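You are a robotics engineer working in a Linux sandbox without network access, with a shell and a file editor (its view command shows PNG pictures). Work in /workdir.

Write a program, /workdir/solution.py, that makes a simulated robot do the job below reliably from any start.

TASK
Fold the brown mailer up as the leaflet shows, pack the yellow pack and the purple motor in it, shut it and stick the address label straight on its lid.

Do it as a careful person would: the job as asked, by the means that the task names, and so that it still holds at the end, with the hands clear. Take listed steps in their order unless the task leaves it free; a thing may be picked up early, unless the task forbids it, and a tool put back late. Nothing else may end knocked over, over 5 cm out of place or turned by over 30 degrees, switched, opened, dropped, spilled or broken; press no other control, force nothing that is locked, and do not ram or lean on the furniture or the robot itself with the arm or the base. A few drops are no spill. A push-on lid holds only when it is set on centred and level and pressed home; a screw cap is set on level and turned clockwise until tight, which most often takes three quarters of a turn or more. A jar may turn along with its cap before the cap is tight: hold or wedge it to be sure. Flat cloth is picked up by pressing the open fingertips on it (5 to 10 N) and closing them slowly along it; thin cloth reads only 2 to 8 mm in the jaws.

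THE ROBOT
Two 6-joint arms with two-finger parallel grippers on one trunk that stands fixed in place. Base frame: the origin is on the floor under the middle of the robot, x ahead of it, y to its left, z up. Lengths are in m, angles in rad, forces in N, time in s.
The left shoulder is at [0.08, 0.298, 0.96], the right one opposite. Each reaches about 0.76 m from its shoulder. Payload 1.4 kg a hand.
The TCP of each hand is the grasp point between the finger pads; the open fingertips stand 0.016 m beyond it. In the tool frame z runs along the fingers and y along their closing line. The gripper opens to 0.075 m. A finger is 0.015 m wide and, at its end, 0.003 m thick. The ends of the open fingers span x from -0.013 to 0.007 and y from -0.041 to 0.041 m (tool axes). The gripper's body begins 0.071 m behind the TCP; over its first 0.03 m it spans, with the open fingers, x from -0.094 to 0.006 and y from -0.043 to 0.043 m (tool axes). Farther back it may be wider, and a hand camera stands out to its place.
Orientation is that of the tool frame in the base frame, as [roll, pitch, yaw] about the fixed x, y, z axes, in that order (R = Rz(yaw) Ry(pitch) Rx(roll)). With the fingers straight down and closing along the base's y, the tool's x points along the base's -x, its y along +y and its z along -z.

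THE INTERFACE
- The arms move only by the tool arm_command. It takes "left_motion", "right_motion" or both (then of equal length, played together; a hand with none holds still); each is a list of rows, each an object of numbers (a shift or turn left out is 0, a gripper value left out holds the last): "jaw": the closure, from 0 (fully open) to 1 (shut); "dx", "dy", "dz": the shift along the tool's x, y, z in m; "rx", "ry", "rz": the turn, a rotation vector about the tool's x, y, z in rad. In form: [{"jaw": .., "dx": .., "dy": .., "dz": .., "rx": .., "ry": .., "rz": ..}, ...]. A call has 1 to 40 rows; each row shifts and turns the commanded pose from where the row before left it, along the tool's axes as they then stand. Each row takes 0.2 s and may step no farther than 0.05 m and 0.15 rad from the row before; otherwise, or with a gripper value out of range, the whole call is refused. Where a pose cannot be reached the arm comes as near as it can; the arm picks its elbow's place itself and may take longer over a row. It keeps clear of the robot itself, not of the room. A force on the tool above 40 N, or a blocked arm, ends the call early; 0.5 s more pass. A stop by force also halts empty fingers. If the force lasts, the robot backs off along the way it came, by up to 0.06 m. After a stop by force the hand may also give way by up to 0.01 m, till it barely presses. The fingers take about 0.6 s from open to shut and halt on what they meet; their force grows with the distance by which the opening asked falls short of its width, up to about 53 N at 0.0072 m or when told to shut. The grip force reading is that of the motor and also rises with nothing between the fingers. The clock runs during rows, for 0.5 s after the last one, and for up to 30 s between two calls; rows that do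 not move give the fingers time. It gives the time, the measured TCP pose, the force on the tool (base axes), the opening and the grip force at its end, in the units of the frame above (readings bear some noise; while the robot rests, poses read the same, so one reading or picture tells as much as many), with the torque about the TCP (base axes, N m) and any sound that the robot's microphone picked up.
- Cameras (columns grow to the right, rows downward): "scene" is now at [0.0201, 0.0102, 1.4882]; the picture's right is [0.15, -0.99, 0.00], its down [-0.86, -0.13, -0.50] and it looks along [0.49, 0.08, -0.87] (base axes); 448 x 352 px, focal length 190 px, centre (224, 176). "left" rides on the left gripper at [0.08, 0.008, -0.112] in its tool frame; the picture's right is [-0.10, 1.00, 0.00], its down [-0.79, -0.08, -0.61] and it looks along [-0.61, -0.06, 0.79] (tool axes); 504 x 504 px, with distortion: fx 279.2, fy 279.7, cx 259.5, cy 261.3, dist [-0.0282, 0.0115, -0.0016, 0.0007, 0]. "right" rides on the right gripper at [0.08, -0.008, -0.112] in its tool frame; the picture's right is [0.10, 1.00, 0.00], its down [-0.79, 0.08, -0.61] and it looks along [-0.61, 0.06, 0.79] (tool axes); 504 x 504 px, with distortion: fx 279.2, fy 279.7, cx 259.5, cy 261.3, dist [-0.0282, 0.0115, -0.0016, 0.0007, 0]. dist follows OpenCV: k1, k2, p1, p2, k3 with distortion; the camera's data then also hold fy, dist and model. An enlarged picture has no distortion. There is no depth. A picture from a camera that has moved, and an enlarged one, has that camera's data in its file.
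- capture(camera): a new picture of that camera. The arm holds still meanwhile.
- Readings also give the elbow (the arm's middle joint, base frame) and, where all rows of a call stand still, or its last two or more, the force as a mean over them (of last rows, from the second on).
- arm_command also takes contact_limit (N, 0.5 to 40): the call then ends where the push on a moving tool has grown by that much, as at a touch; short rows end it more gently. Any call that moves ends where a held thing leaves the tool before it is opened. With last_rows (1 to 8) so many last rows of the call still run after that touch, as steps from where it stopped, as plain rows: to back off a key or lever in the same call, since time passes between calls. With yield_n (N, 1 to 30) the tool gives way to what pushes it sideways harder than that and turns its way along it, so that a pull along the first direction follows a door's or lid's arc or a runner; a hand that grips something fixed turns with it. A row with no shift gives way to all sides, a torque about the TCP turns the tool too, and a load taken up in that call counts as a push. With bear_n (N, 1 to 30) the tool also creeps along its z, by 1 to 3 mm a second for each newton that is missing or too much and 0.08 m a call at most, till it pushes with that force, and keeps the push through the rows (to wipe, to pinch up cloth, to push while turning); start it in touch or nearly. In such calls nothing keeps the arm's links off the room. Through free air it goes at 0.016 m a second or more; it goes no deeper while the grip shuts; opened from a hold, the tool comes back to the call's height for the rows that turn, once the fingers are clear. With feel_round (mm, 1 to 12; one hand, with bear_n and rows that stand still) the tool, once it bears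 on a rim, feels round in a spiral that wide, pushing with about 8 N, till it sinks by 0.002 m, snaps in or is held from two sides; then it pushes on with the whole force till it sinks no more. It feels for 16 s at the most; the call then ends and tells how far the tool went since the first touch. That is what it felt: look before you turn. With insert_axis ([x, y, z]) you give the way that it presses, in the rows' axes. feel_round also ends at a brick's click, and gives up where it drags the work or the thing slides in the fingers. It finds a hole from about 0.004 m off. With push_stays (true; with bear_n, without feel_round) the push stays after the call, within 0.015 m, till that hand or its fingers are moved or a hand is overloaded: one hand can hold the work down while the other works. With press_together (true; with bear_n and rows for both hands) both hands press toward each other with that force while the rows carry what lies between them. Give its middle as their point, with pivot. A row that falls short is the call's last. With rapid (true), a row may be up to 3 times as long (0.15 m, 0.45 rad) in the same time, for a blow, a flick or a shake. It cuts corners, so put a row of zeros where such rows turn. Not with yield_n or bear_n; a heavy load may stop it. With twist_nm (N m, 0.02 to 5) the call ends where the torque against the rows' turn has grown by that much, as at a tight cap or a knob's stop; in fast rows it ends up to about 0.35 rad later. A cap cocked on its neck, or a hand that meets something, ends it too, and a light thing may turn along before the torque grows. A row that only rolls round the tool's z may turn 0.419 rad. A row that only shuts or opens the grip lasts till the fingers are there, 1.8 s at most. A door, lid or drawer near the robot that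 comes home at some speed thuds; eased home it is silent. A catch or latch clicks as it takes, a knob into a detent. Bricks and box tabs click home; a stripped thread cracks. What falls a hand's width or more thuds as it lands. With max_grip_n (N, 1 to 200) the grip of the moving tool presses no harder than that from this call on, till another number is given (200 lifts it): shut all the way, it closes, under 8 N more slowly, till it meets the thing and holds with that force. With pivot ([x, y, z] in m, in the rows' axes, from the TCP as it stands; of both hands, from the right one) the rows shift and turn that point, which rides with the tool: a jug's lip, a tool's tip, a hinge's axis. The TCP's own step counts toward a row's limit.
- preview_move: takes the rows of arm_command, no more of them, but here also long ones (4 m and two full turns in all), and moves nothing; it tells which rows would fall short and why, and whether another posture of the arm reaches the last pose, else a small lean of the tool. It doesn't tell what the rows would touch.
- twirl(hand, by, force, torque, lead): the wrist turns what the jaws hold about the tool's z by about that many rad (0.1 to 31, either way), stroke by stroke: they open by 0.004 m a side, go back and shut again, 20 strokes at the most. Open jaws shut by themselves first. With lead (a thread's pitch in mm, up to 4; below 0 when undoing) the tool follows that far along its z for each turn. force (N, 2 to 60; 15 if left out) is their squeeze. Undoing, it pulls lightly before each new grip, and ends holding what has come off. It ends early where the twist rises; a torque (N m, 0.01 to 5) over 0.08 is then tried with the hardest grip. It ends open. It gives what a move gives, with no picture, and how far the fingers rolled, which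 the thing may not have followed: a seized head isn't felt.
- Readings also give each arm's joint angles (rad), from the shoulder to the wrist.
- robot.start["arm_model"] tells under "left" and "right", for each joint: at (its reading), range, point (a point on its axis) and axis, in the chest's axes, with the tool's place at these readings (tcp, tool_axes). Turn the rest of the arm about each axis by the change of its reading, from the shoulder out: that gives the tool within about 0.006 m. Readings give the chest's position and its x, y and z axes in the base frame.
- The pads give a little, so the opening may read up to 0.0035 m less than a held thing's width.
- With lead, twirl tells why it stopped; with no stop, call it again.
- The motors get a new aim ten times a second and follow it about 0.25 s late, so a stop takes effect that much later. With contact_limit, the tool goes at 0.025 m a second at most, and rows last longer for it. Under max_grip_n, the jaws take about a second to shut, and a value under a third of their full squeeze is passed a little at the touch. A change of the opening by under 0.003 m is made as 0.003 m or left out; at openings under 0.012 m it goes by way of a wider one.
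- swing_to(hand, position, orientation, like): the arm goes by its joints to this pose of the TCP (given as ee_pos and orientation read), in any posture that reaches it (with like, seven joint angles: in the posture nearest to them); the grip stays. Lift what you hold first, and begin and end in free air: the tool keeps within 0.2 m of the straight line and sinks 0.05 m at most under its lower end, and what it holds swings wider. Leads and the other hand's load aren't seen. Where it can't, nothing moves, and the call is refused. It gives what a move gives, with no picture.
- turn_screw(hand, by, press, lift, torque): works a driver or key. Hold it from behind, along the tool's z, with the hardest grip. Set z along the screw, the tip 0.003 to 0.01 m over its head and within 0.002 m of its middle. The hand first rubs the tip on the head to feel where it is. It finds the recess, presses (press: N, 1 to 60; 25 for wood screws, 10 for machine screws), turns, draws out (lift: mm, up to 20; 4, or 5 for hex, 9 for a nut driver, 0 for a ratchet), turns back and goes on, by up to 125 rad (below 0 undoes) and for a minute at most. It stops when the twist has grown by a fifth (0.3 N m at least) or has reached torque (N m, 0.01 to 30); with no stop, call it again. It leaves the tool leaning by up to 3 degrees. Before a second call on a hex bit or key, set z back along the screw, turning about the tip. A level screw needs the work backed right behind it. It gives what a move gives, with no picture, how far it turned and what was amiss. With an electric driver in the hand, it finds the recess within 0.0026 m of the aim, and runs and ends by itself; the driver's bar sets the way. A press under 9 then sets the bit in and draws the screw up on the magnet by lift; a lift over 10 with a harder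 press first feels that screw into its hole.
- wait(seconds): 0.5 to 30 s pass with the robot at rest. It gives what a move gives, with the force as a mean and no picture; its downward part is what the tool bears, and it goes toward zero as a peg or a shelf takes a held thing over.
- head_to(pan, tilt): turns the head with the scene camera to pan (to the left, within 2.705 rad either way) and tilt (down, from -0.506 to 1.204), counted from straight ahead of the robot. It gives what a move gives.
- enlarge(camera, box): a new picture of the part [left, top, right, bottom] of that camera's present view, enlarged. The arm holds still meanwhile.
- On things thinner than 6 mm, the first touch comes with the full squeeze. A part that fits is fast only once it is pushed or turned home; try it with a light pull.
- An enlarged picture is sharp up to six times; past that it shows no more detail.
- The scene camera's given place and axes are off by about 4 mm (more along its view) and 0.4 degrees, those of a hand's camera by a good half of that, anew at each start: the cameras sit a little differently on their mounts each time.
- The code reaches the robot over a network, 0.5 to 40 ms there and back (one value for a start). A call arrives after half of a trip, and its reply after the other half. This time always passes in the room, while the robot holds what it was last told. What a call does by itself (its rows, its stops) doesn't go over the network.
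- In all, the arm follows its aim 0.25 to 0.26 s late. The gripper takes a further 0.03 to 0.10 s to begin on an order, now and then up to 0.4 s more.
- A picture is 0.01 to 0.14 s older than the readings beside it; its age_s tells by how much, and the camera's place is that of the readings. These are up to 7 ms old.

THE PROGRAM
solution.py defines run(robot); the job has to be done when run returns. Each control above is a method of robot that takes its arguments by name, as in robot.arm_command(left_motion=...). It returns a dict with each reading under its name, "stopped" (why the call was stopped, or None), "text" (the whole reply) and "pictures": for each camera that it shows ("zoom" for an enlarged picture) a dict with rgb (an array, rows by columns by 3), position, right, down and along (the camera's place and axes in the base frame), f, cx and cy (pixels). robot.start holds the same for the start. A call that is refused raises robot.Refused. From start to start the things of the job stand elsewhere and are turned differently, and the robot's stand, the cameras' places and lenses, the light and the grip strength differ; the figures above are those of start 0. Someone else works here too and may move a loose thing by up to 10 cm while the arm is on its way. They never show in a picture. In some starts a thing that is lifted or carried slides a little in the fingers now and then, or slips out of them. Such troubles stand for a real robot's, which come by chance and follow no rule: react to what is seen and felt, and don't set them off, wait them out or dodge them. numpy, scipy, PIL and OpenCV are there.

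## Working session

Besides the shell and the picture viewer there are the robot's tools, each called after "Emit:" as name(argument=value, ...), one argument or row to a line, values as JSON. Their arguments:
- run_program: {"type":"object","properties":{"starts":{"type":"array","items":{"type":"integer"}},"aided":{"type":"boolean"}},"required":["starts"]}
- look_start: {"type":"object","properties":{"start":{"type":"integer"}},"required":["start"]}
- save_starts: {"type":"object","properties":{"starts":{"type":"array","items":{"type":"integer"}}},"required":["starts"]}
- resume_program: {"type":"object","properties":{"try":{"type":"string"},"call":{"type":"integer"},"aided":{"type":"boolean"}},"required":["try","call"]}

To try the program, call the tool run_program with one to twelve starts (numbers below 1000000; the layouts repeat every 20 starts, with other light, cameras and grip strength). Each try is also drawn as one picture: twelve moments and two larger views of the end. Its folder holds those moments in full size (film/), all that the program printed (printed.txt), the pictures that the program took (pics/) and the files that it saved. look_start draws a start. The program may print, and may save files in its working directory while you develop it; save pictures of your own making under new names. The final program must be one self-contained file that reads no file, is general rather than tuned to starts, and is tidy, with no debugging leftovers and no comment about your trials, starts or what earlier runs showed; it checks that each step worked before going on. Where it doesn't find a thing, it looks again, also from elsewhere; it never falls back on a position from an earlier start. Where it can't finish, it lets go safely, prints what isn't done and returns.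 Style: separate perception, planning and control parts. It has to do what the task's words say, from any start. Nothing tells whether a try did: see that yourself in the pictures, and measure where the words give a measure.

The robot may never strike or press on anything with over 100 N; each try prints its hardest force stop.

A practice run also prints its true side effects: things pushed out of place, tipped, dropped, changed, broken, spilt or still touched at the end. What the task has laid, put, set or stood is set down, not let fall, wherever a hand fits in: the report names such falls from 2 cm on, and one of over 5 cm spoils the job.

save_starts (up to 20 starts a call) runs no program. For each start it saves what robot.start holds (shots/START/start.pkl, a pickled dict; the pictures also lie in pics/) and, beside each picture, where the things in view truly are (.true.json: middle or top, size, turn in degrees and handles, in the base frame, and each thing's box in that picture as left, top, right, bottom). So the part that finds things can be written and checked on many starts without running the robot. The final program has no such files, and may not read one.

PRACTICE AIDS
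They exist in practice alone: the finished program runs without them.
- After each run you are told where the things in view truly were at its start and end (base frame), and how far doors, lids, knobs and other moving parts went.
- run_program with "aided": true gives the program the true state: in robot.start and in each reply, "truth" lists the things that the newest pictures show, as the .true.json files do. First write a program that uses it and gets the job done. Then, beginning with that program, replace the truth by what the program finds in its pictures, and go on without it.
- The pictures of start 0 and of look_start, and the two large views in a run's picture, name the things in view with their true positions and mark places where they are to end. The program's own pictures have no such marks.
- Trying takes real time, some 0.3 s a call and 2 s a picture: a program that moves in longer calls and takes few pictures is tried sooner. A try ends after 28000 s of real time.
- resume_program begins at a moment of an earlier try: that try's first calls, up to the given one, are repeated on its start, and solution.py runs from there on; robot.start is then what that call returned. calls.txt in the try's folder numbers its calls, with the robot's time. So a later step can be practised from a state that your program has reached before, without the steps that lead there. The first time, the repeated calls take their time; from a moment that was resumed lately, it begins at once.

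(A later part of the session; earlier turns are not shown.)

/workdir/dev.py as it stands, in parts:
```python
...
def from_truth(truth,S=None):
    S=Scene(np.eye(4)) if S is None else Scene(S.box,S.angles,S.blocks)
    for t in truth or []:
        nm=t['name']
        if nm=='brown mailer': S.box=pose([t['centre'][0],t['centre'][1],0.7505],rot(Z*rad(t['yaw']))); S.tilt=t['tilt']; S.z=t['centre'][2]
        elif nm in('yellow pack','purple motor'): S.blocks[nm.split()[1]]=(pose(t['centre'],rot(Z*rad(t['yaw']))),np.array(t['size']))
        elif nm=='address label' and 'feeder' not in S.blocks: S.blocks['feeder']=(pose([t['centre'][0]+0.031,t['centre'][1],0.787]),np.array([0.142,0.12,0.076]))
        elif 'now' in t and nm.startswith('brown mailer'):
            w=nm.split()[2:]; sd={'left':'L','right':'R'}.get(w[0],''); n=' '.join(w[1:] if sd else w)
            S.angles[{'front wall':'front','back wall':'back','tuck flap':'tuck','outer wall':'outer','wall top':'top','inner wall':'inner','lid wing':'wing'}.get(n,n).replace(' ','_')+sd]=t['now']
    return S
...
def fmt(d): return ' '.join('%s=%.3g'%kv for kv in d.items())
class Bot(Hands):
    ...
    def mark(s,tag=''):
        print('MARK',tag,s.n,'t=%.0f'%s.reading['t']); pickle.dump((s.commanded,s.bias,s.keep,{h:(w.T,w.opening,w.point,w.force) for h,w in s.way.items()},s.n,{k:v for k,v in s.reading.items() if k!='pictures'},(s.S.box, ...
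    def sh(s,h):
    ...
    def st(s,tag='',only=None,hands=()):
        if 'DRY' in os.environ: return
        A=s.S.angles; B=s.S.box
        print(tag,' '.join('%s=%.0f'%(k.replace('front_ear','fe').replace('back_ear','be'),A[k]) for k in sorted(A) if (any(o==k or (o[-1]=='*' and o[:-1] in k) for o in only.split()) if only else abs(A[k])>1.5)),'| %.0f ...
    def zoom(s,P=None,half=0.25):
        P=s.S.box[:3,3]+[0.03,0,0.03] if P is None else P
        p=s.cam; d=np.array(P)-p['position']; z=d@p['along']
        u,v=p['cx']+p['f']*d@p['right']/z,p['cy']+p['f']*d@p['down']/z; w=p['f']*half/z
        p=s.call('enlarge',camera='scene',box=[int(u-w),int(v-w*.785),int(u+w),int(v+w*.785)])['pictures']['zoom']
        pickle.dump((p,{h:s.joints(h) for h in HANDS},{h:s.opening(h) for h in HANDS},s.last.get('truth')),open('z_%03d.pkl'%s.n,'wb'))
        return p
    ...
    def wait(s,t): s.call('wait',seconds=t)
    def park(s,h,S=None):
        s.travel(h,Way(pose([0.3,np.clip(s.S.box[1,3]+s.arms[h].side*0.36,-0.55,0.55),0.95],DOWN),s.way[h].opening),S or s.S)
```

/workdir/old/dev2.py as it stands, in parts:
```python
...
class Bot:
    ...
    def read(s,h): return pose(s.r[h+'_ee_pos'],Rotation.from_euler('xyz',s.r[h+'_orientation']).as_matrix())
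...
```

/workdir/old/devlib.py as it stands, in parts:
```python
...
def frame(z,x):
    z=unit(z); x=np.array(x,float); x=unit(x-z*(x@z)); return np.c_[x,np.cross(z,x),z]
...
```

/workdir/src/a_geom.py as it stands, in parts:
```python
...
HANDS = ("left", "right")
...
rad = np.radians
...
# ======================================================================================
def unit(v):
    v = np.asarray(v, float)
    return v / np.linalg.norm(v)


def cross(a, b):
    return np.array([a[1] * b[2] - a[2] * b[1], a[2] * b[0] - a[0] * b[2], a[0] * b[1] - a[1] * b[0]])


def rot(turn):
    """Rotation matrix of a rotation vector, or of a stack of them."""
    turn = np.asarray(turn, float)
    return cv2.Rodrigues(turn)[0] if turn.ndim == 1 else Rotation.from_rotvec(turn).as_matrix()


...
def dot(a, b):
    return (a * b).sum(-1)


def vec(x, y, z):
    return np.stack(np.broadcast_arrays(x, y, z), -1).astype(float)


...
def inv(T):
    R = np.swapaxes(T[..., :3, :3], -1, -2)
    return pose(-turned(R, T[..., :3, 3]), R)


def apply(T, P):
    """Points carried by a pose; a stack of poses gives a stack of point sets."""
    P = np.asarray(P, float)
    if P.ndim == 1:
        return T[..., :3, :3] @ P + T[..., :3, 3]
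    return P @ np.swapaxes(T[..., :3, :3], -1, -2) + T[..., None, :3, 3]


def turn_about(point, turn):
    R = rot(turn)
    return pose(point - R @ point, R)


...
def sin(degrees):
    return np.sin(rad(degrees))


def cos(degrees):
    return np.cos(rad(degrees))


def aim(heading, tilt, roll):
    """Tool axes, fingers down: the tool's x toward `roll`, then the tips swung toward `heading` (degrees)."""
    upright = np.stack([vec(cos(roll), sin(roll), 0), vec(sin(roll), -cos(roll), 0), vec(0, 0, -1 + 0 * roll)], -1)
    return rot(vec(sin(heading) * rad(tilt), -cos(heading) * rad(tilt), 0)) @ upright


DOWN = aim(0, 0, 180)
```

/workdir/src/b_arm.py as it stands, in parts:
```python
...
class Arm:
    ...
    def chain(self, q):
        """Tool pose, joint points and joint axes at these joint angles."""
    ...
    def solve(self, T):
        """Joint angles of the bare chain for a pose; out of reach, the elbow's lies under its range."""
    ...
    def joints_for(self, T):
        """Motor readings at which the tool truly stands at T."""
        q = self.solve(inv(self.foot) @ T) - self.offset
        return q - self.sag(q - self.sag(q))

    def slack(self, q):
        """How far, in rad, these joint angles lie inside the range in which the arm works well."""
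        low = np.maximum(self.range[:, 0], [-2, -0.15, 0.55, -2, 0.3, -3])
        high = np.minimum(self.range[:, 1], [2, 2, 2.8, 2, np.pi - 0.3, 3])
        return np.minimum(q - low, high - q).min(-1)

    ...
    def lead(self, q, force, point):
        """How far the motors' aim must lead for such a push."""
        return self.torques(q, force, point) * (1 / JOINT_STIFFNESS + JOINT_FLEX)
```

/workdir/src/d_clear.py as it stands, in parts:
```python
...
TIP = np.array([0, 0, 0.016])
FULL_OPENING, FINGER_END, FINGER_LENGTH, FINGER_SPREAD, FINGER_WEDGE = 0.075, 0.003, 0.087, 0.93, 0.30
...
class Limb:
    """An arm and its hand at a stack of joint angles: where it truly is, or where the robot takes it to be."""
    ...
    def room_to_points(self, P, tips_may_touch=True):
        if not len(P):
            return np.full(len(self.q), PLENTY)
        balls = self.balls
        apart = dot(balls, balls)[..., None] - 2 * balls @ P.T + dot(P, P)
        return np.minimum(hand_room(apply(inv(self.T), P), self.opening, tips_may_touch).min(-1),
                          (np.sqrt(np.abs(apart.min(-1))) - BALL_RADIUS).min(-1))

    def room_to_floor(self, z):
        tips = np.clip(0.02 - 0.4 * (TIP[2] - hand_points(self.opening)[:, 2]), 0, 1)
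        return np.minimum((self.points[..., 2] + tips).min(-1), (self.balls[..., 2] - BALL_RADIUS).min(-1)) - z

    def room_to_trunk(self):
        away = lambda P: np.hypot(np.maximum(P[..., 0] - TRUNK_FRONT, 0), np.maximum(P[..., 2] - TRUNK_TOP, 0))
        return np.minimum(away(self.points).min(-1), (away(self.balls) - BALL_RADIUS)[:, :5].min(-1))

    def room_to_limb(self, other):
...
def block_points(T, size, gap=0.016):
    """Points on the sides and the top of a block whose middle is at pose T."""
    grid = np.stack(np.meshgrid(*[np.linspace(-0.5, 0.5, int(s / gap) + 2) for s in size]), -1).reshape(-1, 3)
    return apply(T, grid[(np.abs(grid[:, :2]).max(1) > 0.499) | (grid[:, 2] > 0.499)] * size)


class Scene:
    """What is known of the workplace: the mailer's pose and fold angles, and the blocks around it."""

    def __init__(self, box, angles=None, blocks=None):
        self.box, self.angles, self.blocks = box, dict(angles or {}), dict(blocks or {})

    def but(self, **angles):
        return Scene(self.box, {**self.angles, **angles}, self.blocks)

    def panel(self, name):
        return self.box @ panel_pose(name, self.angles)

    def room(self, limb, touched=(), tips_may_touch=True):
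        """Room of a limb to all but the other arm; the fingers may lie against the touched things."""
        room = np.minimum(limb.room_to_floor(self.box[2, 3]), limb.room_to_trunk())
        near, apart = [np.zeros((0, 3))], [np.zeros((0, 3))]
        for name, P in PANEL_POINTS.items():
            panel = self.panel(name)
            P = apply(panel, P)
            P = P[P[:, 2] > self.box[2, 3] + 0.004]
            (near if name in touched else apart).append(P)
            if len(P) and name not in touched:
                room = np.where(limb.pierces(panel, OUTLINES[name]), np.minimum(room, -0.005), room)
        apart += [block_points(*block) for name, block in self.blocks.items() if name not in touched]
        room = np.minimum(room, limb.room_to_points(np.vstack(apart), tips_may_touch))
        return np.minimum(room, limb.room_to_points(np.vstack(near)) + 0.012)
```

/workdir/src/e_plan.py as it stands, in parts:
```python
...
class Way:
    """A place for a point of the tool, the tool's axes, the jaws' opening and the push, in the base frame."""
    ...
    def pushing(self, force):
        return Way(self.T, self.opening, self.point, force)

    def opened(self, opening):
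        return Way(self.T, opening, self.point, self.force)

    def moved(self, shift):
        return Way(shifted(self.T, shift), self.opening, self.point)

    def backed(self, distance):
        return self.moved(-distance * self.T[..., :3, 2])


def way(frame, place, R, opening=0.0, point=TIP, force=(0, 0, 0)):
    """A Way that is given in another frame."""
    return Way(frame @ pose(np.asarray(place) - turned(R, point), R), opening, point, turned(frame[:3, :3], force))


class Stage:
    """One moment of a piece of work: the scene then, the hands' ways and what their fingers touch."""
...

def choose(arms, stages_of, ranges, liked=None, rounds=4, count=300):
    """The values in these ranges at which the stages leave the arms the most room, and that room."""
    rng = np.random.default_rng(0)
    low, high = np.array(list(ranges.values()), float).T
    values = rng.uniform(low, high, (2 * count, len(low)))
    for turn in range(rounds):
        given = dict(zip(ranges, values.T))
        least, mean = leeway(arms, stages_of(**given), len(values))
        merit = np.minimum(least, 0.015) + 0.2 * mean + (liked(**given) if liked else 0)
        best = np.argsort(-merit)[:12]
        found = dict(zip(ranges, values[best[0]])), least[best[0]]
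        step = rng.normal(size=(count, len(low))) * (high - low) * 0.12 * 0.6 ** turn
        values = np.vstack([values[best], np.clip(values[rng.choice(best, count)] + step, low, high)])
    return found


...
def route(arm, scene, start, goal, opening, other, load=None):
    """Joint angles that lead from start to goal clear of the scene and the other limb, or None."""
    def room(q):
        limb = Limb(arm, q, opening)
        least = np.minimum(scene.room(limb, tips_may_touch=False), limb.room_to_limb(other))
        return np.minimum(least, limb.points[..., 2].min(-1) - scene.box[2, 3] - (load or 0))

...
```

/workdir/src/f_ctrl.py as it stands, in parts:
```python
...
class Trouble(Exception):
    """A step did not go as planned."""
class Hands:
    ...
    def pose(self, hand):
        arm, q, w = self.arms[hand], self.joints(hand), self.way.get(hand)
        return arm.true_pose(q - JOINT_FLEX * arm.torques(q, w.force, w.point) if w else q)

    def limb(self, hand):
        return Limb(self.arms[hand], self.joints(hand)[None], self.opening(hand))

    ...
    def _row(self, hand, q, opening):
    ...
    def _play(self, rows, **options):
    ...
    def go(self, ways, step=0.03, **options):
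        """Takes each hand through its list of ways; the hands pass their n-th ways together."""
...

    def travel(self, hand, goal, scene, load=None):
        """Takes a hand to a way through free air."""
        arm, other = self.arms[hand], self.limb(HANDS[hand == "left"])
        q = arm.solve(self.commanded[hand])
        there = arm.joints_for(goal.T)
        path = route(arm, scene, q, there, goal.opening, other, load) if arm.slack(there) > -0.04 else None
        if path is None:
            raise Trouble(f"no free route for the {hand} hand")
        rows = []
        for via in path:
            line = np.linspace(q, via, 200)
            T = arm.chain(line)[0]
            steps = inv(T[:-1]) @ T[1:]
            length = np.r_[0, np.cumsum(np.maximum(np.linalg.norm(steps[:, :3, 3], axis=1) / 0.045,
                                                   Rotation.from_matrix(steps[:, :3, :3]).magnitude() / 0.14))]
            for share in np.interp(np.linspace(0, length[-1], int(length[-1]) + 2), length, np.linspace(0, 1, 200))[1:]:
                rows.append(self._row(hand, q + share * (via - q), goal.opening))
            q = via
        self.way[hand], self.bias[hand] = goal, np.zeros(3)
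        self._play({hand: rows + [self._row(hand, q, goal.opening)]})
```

```bash
cd /workdir
python3 - <<'E'
s=open('src/d_clear.py').read()
s=s.replace('''    def __init__(self, box, angles=None, blocks=None):
        self.box, self.angles, self.blocks = box, dict(angles or {}), dict(blocks or {})

    def but(self, **angles):
        return Scene(self.box, {**self.angles, **angles}, self.blocks)
''','''    def __init__(self, box, angles, blocks, floor):
        self.box, self.angles, self.blocks, self.floor = box, dict(angles), dict(blocks), floor

    def but(self, box=None, **angles):
        return Scene(self.box if box is None else box, {**self.angles, **angles}, self.blocks, self.floor)
''').replace("self.box[2, 3]","self.floor")
open('src/d_clear.py','w').write(s)
s=open('src/e_plan.py').read()
s=s.replace("scene.box[2, 3]","scene.floor")
s=s.replace("found = dict(zip(ranges, values[best[0]])), least[best[0]]","found = dict(zip(ranges, values[best[0]])), least[best[0]], merit[best[0]]")
s=s.replace("leave the arms the most room, and that room.","leave the arms the most room, that room and their merit.").replace("rounds=4, count=300","rounds=6, count=250").replace("0.12 * 0.6 ** turn","0.14 * 0.7 ** turn")
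open('src/e_plan.py','w').write(s)
s=open('src/f_ctrl.py').read()
s=s[:s.index("    def travel(")]+'''    def _joint_path(self, hand, goal, scene, other, load):
        """Joint angles, a row apart, that take a hand to a way through free air."""
        arm = self.arms[hand]
        q, there = arm.solve(self.commanded[hand]), arm.joints_for(goal.T)
        vias = route(arm, scene, q, there, goal.opening, other, load) if arm.slack(there) > -0.04 else None
        if vias is None:
            return None
        path = []
        for via in vias:
            T = arm.chain(np.linspace(q, via, 100))[0]
            steps = inv(T[:-1]) @ T[1:]
            rows = np.r_[0, np.cumsum(np.maximum(np.linalg.norm(steps[:, :3, 3], axis=1) / 0.047,
                                                 Rotation.from_matrix(steps[:, :3, :3]).magnitude() / 0.143))]
            shares = np.interp(np.linspace(0, rows[-1], int(rows[-1]) + 2), rows, np.linspace(0, 1, 100))[1:]
            path += [q + share * (via - q) for share in shares]
            q = via
        return np.array(path + [there])

    def travel(self, goals, scene, load=None):
        """Takes hands to their ways through free air: together where they keep apart, else one by one."""
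        for order in (list(goals), list(goals)[::-1]):
            limbs, paths = {hand: self.limb(hand) for hand in HANDS}, {}
            for hand in order:
                paths[hand] = self._joint_path(hand, goals[hand], scene, limbs[other_than(hand)], load)
                if paths[hand] is None:
                    break
                limbs[hand] = Limb(self.arms[hand], paths[hand][-1:], goals[hand].opening)
            else:
                break
        else:
            raise Trouble("no free route for the " + " and ".join(goals) + " hand")
        delay = 0
        while len(order) == 2 and delay < len(paths[order[0]]):
            time = np.arange(max(len(paths[order[0]]), len(paths[order[1]]) + delay))
            a, b = (Limb(self.arms[hand], paths[hand][np.clip(time - late, 0, len(paths[hand]) - 1)], FULL_OPENING)
                    for hand, late in zip(order, (0, delay)))
            room = a.room_to_limb(b)
            if room.min() >= min(0.03, room[0] - 0.002, room[-1] - 0.002):
                break
            delay += 3
        rows = {hand: [{}] * late + [self._row(hand, q, goals[hand].opening) for q in paths[hand]]
                for hand, late in zip(order, (0, delay))}
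        for hand in goals:
            self.way[hand], self.bias[hand] = goals[hand], np.zeros(3)
        self._play(rows)
'''
open('src/f_ctrl.py','w').write(s)
s=open('src/a_geom.py').read()
s=s.replace("def unit(v)",'''def other_than(hand):
    return HANDS[hand == "left"]


def unit(v)''')
open('src/a_geom.py','w').write(s)
s=open('dev.py').read()
s=s.replace("S=Scene(np.eye(4)) if S is None else Scene(S.box,S.angles,S.blocks)","S=Scene(np.eye(4),{},{},0.7505) if S is None else S.but()")
s=s.replace("(s.S.box,s.S.angles,s.S.blocks))","(s.S.box,s.S.angles,s.S.blocks,s.S.floor))")
s=s.replace("S.tilt=t['tilt']; S.z=t['centre'][2]","S.tilt=t['tilt']; S.z=t['centre'][2]; S.box=pose(t['centre'],S.box[:3,:3]@rot(-X*rad(t['tilt']))) if t['tilt']>3 else S.box")
s=s[:s.index("    def park(")]+'''class DevJob(Job):
    def __init__(s,robot,n):
        b=Bot(robot,n); s.b=b; s.hands=b; s.arms=b.arms; s.scene=b.S
    def look(s,*a,**k):
        s.clear_view(); s.b.zoom()
        if 'DRY' not in os.environ: s.scene=s.b.S
        s.b.st('look t=%.0f'%s.b.reading['t']); return s.scene
    def note(s,tag,only=None): s.b.st(tag,only,HANDS)
    def plan(s,*a,**k):
        t=time.time(); r=Job.plan(s,*a,**k); print('plan',a[0],r[0],fmt(r[1]),'room %.0f %.1fs'%(1000*s.room,time.time()-t)); return r
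'''
open('dev.py','w').write(s)
E
cat > src/g_moves.py <<'E'


# ======================================================================================
# Planning: the ways of the fingertips, in the frame of the mailer
# ======================================================================================
TIP_HALF_WIDTH = 0.007
CREASE_TORQUE = 1.25       # N m for each metre of crease
BACK_CREASE = np.array([0, 0.0515, 0])


def rest_after(angle):
    """Where a crease comes to rest that has been bent this far."""
    return max(0.0, 0.535 * (angle - 11))


def tip_reach(R, direction, opening=0.0):
    """How far the fingertips stand out from their middle in a direction."""
    return TIP_HALF_WIDTH * np.abs(dot(R[..., 0], direction)) + (opening / 2 + FINGER_END) * np.abs(dot(R[..., 1], direction))


def pad(R, opening, direction):
    """The end of the pad that faces in this direction."""
    return vec(0, -np.sign(dot(R[..., 1], direction)) * opening / 2, TIP[2])


def facing(heading, tilt, lean, flip):
    """Tool axes with a pad toward the heading, the hand trailing by `tilt` and leaning aside by `lean`."""
    return rot(vec(cos(heading), sin(heading), 0) * rad(lean)[..., None]) @ aim(heading, tilt, heading + 90 * flip)


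def pressing(box, u, v, heading, tilt, roll, opening=0.0):
    """Fingertips set on the flat card."""
    R = aim(heading, tilt, roll)
    return way(box, vec(u, v, CARD / 2 + tip_reach(R, Z, opening)), R, opening)


def scooping(box, hinge, outward, length, angle, R, opening, squeeze=0.0, lift=0.0):
    """A pad against the free edge of a panel that has risen by this angle; it is carried by friction."""
    along, normal = cos(angle) * outward + sin(angle) * Z, cos(angle) * Z - sin(angle) * outward
    height = tip_reach(R, Z) - CARD / 2
    return way(box, hinge + length * along + height[..., None] * Z, R, opening, pad(R, opening, -outward),
               lift * normal - squeeze * along)


def sweeping(frame, place, R, push=0.0, side=1.0):
    """Shut fingertips against the outer face (side 1) or inner face (side -1) of a panel that lies at this frame."""
    R = np.swapaxes(frame[..., :3, :3], -1, -2) @ R
    off = CARD / 2 + tip_reach(R, Z)
    return way(frame, place - side * off[..., None] * Z, R, force=side * push * Z)


def pinching(frame, place, heading, flip, slant=0.0, opening=0.0):
    """The jaws round a panel that lies at this frame, the fingers pointing along `heading` in its plane."""
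    z = vec(cos(heading), sin(heading), 0)
    y = (np.sign(flip) + 0 * heading)[..., None] * Z
    R = rot(np.cross(Z, z) * rad(slant + 0 * heading)[..., None]) @ np.stack([np.cross(y, z), y, z], -1)
    return way(frame, place, R, opening)
E
cat > src/h_job.py <<'E'


# ======================================================================================
# The job, step by step
# ======================================================================================
class Job:
    def plan(self, what, stages_of, ranges_of, liked=None, hands=HANDS):
        """The working hand and the values with which a piece of work has the most room."""
        found = {hand: choose(self.arms, lambda **values: stages_of(hand, **values), ranges_of(hand),
                              liked and (lambda **values: liked(**values))) for hand in hands}
        hand = max(found, key=lambda hand: found[hand][2])
        values, self.room, _ = found[hand]
        if self.room < -0.003:
            raise Trouble("no room to " + what)
        return hand, values

    def home_bearing(self, hand):
        """The direction from the mailer to an arm's foot, in the mailer's frame."""
        u, v, _ = apply(inv(self.scene.box), self.arms[hand].base)
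        return np.degrees(np.arctan2(v, u))

    def stance(self, hand, prefix="", tilt=(0, 48)):
        """Ranges of heading, tilt and roll that suit an arm."""
        home = self.home_bearing(hand)
        return {prefix + "heading": (home + 50, home + 310), prefix + "tilt": tilt, prefix + "roll": (home - 125, home + 125)}

    def resting(self, hand):
        y = np.clip(self.scene.box[1, 3] + self.arms[hand].side * 0.33, -0.48, 0.52)
        return Way(pose([0.3, y, self.scene.floor + 0.19], DOWN), 0.02)

    def clear_view(self):
        away = [hand for hand in HANDS if np.linalg.norm(self.hands.pose(hand)[:3, 3] - self.resting(hand).T[:3, 3]) > 0.04]
        if away:
            self.hands.travel({hand: self.resting(hand) for hand in away}, self.scene)

    # ---- front wall ------------------------------------------------------------------
    def raise_front(self, top=58):
        """Pins the back wall and scoops the front edge up, so that the back crease takes a set; then takes the
        front wall in the jaws."""
        scene, box = self.scene, self.scene.box
        tipped = lambda angle, **angles: scene.but(box @ turn_about(BACK_CREASE, -X * rad(angle)), back=angle, **angles)
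        rest = rest_after(top) - 3

        def ways(hand, u, flip, tilt, lean, slant, skew, hold_u, hold_v, hold_heading, hold_tilt, hold_roll):
            def scoop(angle, load=1.0):
                R = facing(90, 9 + (tilt - 9) * np.clip((angle - 12) / 35, 0, 1), lean, np.sign(flip))
                return scooping(box, BACK_CREASE + vec(u, 0, 0), -Y, 0.168, angle, R, 0.03,
                                load * np.interp(angle, [20, 45], [6, 3.5]), load * min(angle / 8, 1.4))
            grip = pinching(tipped(rest).box, vec(u, -0.092, 0), 90 + skew, -flip, slant, 0.06)
            return scoop, grip, pressing(box, hold_u, hold_v, hold_heading, hold_tilt, hold_roll)

        def stages(hand, **values):
            scoop, grip, hold = ways(hand, **values)
            held = hold.pushing(-14 * Z)
            return [Stage(tipped(angle), {hand: w, other_than(hand): held}, ["front"]) for angle, w in
                    [(angle, scoop(angle)) for angle in (0, 20, top)] + [(rest, grip), (rest, grip.backed(0.04))]]

        hand, values = self.plan("raise the front wall", stages, lambda hand: dict(
            u=(-0.06, 0.06), flip=(-1, 1), tilt=(9, 45), lean=(-35, 35), slant=(0, 32), skew=(-35, 35), hold_u=(-0.07, 0.07),
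            hold_v=(0.08, 0.105), **self.stance(other_than(hand), "hold_")),
            lambda u, hold_u, lean, slant, skew, **_: -0.12 * abs(u - hold_u) - 0.01 * (abs(u) < 0.028)
            - 6e-5 * (abs(lean) + slant + abs(skew)))
        holder = other_than(hand)
        scoop, grip, hold = ways(hand, **values)
        forward = box[:3, 1]
        before = scoop(0, 0).moved(-0.009 * forward)
        self.hands.travel({holder: hold.moved(0.025 * Z), hand: before.moved(0.025 * Z)}, scene)
        self.hands.go({holder: [hold.moved(0.003 * Z), hold.pushing(-14 * Z), hold.pushing(-14 * Z - 2 * forward)],
                       hand: [before.moved(0.003 * Z), before.pushing(-3 * Z), scoop(0, 0).pushing(forward - 3 * Z),
                              scoop(0).pushing(6 * forward - 2 * Z)]}, step=0.012)
        self.note("scoop", "front back")
        self.hands.go({hand: [scoop(angle) for angle in (2, 5, 10)]}, step=0.006)
        self.note("10", "front back lid")
        self.hands.go({hand: [scoop(angle) for angle in np.linspace(20, top, 4)]}, step=0.015)
        self.note("top", "front back lid")
        self.hands.go({hand: [scoop(angle, load) for angle, load in ((45, 0.6), (35, 0.3), (rest, 0))] + [grip.backed(0.045)],
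                       holder: [hold.pushing(-14 * Z)]})
        self.note("rest", "front back lid")
        self.hands.go({hand: [grip, grip.opened(0), grip.opened(0)]})
        self.note("grip", "front back lid")
        self.hands.go({holder: [hold, hold.backed(0.04)]})
        self.scene = tipped(rest)
        return hand
E
cat > solution.py <<'E'
exec(open('/workdir/dev.py').read())
def run(robot):
    j=DevJob(robot,3); j.look(); h=j.raise_front(); j.b.zoom(); j.b.mark()
E
python3 dry.py 3
```

```text
plan raise the front wall right u=0.0329 flip=-1 tilt=30.3 lean=28.2 slant=32 skew=22.5 hold_u=0.0356 hold_v=0.0948 hold_heading=0.941 hold_tilt=42.4 hold_roll=-168 room 5 1.2s
MARK  10 t=21
dry ok t=21
```

```bash
cd /workdir && python3 - <<'E'
s=open('dev.py').read()
s=s.replace("(1000*s.room,time.time()-t)); return r\n","(1000*s.room,time.time()-t)); s.why(a[1],*r); return r\n")
s=s.replace("        t=time.time(); r=Job.plan(s,*a,**k);","""        t=time.time()
        try: r=Job.plan(s,*a,**k)
        except Trouble:
            print('NO PLAN',a[0],s.best[0],fmt(s.best[1]),s.room); s.why(a[1],*s.best); raise
       """)
s+='''    def why(s,stages_of,hand,values):
        if 'WHY' not in os.environ: return
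        for k,st in enumerate(stages_of(hand,**{k:np.array([v]) for k,v in values.items()})):
            o=[];L={}
            for h,w in st.ways.items():
                a=s.arms[h]; q=np.broadcast_to(a.solve(inv(a.foot)@w.T)-a.offset,(1,6)); qc=q+a.lead(q,w.force,w.point); l=Limb(a,q,w.opening); L[h]=(l,Limb(a,qc,w.opening,False))
                pan={n:l.room_to_points(apply(st.scene.panel(n),P))[0]+0.012*(n in st.touched) for n,P in PANEL_POINTS.items() if apply(st.scene.panel(n),P)[:,2].max()>0.755}
                pan.update({n:l.room_to_points(block_points(*b))[0] for n,b in st.scene.blocks.items() if n not in st.touched}); n=min(pan,key=pan.get)
                o.append('%s sl%.2f/%.2f all%.0f fl%.0f tr%.0f %s%.0f'%(h[0],a.slack(q)[0],a.slack(qc)[0],1e3*st.scene.room(l,st.touched)[0],1e3*l.room_to_floor(0.7505)[0],1e3*min(x.room_to_trunk()[0] for x in L[h]),n,1e3*pan[n])+(' q%s'%qc[0].round(1) if min(a.slack(q)[0],a.slack(qc)[0])<0.2 else ''))
            print('   ',k,' | '.join(o),*(['arms %.0f/%.0f'%tuple(1e3*x.room_to_limb(y)[0] for x,y in zip(*L.values()))] if len(L)==2 else []))
'''
open('dev.py','w').write(s)
s=open('src/h_job.py').read()
s=s.replace("        values, self.room, _ = found[hand]\n","        values, self.room, _ = found[hand]\n        self.best = hand, values\n")
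open('src/h_job.py','w').write(s)
E
WHY=1 python3 dry.py 3
```

```text
plan raise the front wall right u=0.0329 flip=-1 tilt=30.3 lean=28.2 slant=32 skew=22.5 hold_u=0.0356 hold_v=0.0948 hold_heading=0.941 hold_tilt=42.4 hold_roll=-168 room 5 1.1s
    0 r sl0.44/0.47 all18 fl18 tr82 feeder82 | l sl0.61/0.66 all22 fl22 tr250 motor48 arms 32/32
    1 r sl0.34/0.34 all30 fl76 tr90 front30 | l sl0.61/0.66 all22 fl22 tr250 outerL30 arms 33/38
    2 r sl0.23/0.24 all32 fl161 tr159 front32 | l sl0.61/0.66 all22 fl22 tr250 outerL22 arms 45/35
    3 r sl0.13/0.13 all13 fl53 tr59 front_earR13 q[ 0.7  0.2  2.7 -0.4  1.7  1.9] | l sl0.61/0.66 all22 fl22 tr250 outerL30 arms 109/78
    4 r sl0.09/0.09 all54 fl84 tr48 front86 q[ 0.7 -0.   2.7 -0.2  1.7  1.9] | l sl0.61/0.66 all22 fl22 tr250 outerL30 arms 110/96
MARK  10 t=21
dry ok t=21
```

```bash
cd /workdir; ls; ls src; wc -l src/*; cat solution.py; cat dev.py
```

```text
cal3.pkl
cal9.pkl
dev.py
dry.py
exp.py
kin.py
last.sh
mont.py
o3.py
o4.py
o5.py
old
pics
runs
shots
solution.py
src
start0
t2.py
t3.py
t4.py
t5.py
t6.py
v
vis0.py
a_geom.py
b_arm.py
c_box.py
d_clear.py
e_plan.py
f_ctrl.py
g_moves.py
h_job.py
  124 src/a_geom.py
   98 src/b_arm.py
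   57 src/c_box.py
  128 src/d_clear.py
  120 src/e_plan.py
  148 src/f_ctrl.py
   57 src/g_moves.py
   84 src/h_job.py
  816 total
exec(open('/workdir/dev.py').read())
def run(robot):
    j=DevJob(robot,3); j.look(); h=j.raise_front(); j.b.zoom(); j.b.mark()
import pickle,time,os,glob,json
for f in sorted(glob.glob('/workdir/src/[a-z]_*.py')): exec(compile(open(f).read(),f,'exec'))
np.set_printoptions(precision=4,suppress=True,linewidth=200)
deg=np.degrees
def cached_arms(n):
    st=pickle.load(open(f'/workdir/shots/{n}/start.pkl','rb')); A={h:Arm(st,h) for h in HANDS}
    if os.path.exists(f'/workdir/cal{n}.pkl'):
        cal=pickle.load(open(f'/workdir/cal{n}.pkl','rb'))
        for h in HANDS: A[h].set_errors(cal[h])
    return st,A
def from_truth(truth,S=None):
    S=Scene(np.eye(4),{},{},0.7505) if S is None else S.but()
    for t in truth or []:
        nm=t['name']
        if nm=='brown mailer': S.box=pose([t['centre'][0],t['centre'][1],0.7505],rot(Z*rad(t['yaw']))); S.tilt=t['tilt']; S.z=t['centre'][2]; S.box=pose(t['centre'],S.box[:3,:3]@rot(-X*rad(t['tilt']))) if t['tilt']>3 else S.box
        elif nm in('yellow pack','purple motor'): S.blocks[nm.split()[1]]=(pose(t['centre'],rot(Z*rad(t['yaw']))),np.array(t['size']))
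        elif nm=='address label' and 'feeder' not in S.blocks: S.blocks['feeder']=(pose([t['centre'][0]+0.031,t['centre'][1],0.787]),np.array([0.142,0.12,0.076]))
        elif 'now' in t and nm.startswith('brown mailer'):
            w=nm.split()[2:]; sd={'left':'L','right':'R'}.get(w[0],''); n=' '.join(w[1:] if sd else w)
            S.angles[{'front wall':'front','back wall':'back','tuck flap':'tuck','outer wall':'outer','wall top':'top','inner wall':'inner','lid wing':'wing'}.get(n,n).replace(' ','_')+sd]=t['now']
    return S
def start_scene(n):
    S=None
    for f in glob.glob(f'/workdir/shots/{n}/pics/*.true.json'):
        d=json.load(open(f)); S=from_truth(d if isinstance(d,list) else d.get('things',d),S)
    return S
def fmt(d): return ' '.join('%s=%.3g'%kv for kv in d.items())
class Bot(Hands):
    def __init__(s,robot,n):
        st,A=cached_arms(n); s.cam=st['pictures']['scene']; s.n=0; s.id=n; s.S=start_scene(n); s.keep={}
        Hands.__init__(s,robot,A)
        if robot.start['t']>0:
            f=sorted(glob.glob('/workdir/runs/*/mark_%d_%.2f.pkl'%(n,robot.start['t'])))[-1]; s.commanded,s.bias,s.keep,w,s.n,s.reading,S=pickle.load(open(f,'rb')); s.way={h:Way(*w[h]) for h in w}; s.S=Scene(*S)
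    def call(s,c,**a):
        r=Hands.call(s,c,**a); s.n+=1; s.last=r; s.S=from_truth(r.get('truth'),s.S)
        odd=[l for l in r['text'].split('\n') if l and not l.startswith(('t:','left_','right_','chest','head','truth','left joints allow','right joints allow'))]
        if odd and c=='arm_command': print('TEXT',str(odd)[:250])
        return r
    def mark(s,tag=''):
        print('MARK',tag,s.n,'t=%.0f'%s.reading['t']); pickle.dump((s.commanded,s.bias,s.keep,{h:(w.T,w.opening,w.point,w.force) for h,w in s.way.items()},s.n,{k:v for k,v in s.reading.items() if k!='pictures'},(s.S.box,s.S.angles,s.S.blocks,s.S.floor)),open('mark_%d_%.2f.pkl'%(s.id,s.reading['t']),'wb'))
    def sh(s,h):
        R=s.S.box[:3,:3]; return '%s err%s F%s'%(h[0],np.round(1000*s.miss(h)@R).astype(int).tolist(),np.round(s.reading[h+'_wrist_force']@R).astype(int).tolist())
    def st(s,tag='',only=None,hands=()):
        if 'DRY' in os.environ: return
        A=s.S.angles; B=s.S.box
        print(tag,' '.join('%s=%.0f'%(k.replace('front_ear','fe').replace('back_ear','be'),A[k]) for k in sorted(A) if (any(o==k or (o[-1]=='*' and o[:-1] in k) for o in only.split()) if only else abs(A[k])>1.5)),'| %.0f %.0f %.1f t%s'%(B[0,3]*1000,B[1,3]*1000,deg(yaw_of(B)),getattr(s.S,'tilt','')),*[s.sh(h) for h in hands])
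    def zoom(s,P=None,half=0.25):
        P=s.S.box[:3,3]+[0.03,0,0.03] if P is None else P
        p=s.cam; d=np.array(P)-p['position']; z=d@p['along']
        u,v=p['cx']+p['f']*d@p['right']/z,p['cy']+p['f']*d@p['down']/z; w=p['f']*half/z
        p=s.call('enlarge',camera='scene',box=[int(u-w),int(v-w*.785),int(u+w),int(v+w*.785)])['pictures']['zoom']
        pickle.dump((p,{h:s.joints(h) for h in HANDS},{h:s.opening(h) for h in HANDS},s.last.get('truth')),open('z_%03d.pkl'%s.n,'wb'))
        return p
    def cap(s,c):
        p=s.call('capture',camera=c)['pictures'][c]
        pickle.dump((p,{h:s.joints(h) for h in HANDS},{h:s.opening(h) for h in HANDS},s.last.get('truth')),open('c_%03d_%s.pkl'%(s.n,c),'wb'))
        return p
    def wait(s,t): s.call('wait',seconds=t)
class DevJob(Job):
    def __init__(s,robot,n):
        b=Bot(robot,n); s.b=b; s.hands=b; s.arms=b.arms; s.scene=b.S
    def look(s,*a,**k):
        s.clear_view(); s.b.zoom()
        if 'DRY' not in os.environ: s.scene=s.b.S
        s.b.st('look t=%.0f'%s.b.reading['t']); return s.scene
    def note(s,tag,only=None): s.b.st(tag,only,HANDS)
    def plan(s,*a,**k):
        t=time.time()
        try: r=Job.plan(s,*a,**k)
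        except Trouble:
            print('NO PLAN',a[0],s.best[0],fmt(s.best[1]),s.room); s.why(a[1],*s.best); raise
        print('plan',a[0],r[0],fmt(r[1]),'room %.0f %.1fs'%(1000*s.room,time.time()-t)); s.why(a[1],*r); return r
    def why(s,stages_of,hand,values):
        if 'WHY' not in os.environ: return
        for k,st in enumerate(stages_of(hand,**{k:np.array([v]) for k,v in values.items()})):
            o=[];L={}
            for h,w in st.ways.items():
                a=s.arms[h]; q=np.broadcast_to(a.solve(inv(a.foot)@w.T)-a.offset,(1,6)); qc=q+a.lead(q,w.force,w.point); l=Limb(a,q,w.opening); L[h]=(l,Limb(a,qc,w.opening,False))
                pan={n:l.room_to_points(apply(st.scene.panel(n),P))[0]+0.012*(n in st.touched) for n,P in PANEL_POINTS.items() if apply(st.scene.panel(n),P)[:,2].max()>0.755}
                pan.update({n:l.room_to_points(block_points(*b))[0] for n,b in st.scene.blocks.items() if n not in st.touched}); n=min(pan,key=pan.get)
                o.append('%s sl%.2f/%.2f all%.0f fl%.0f tr%.0f %s%.0f'%(h[0],a.slack(q)[0],a.slack(qc)[0],1e3*st.scene.room(l,st.touched)[0],1e3*l.room_to_floor(0.7505)[0],1e3*min(x.room_to_trunk()[0] for x in L[h]),n,1e3*pan[n])+(' q%s'%qc[0].round(1) if min(a.slack(q)[0],a.slack(qc)[0])<0.2 else ''))
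            print('   ',k,' | '.join(o),*(['arms %.0f/%.0f'%tuple(1e3*x.room_to_limb(y)[0] for x,y in zip(*L.values()))] if len(L)==2 else []))
```

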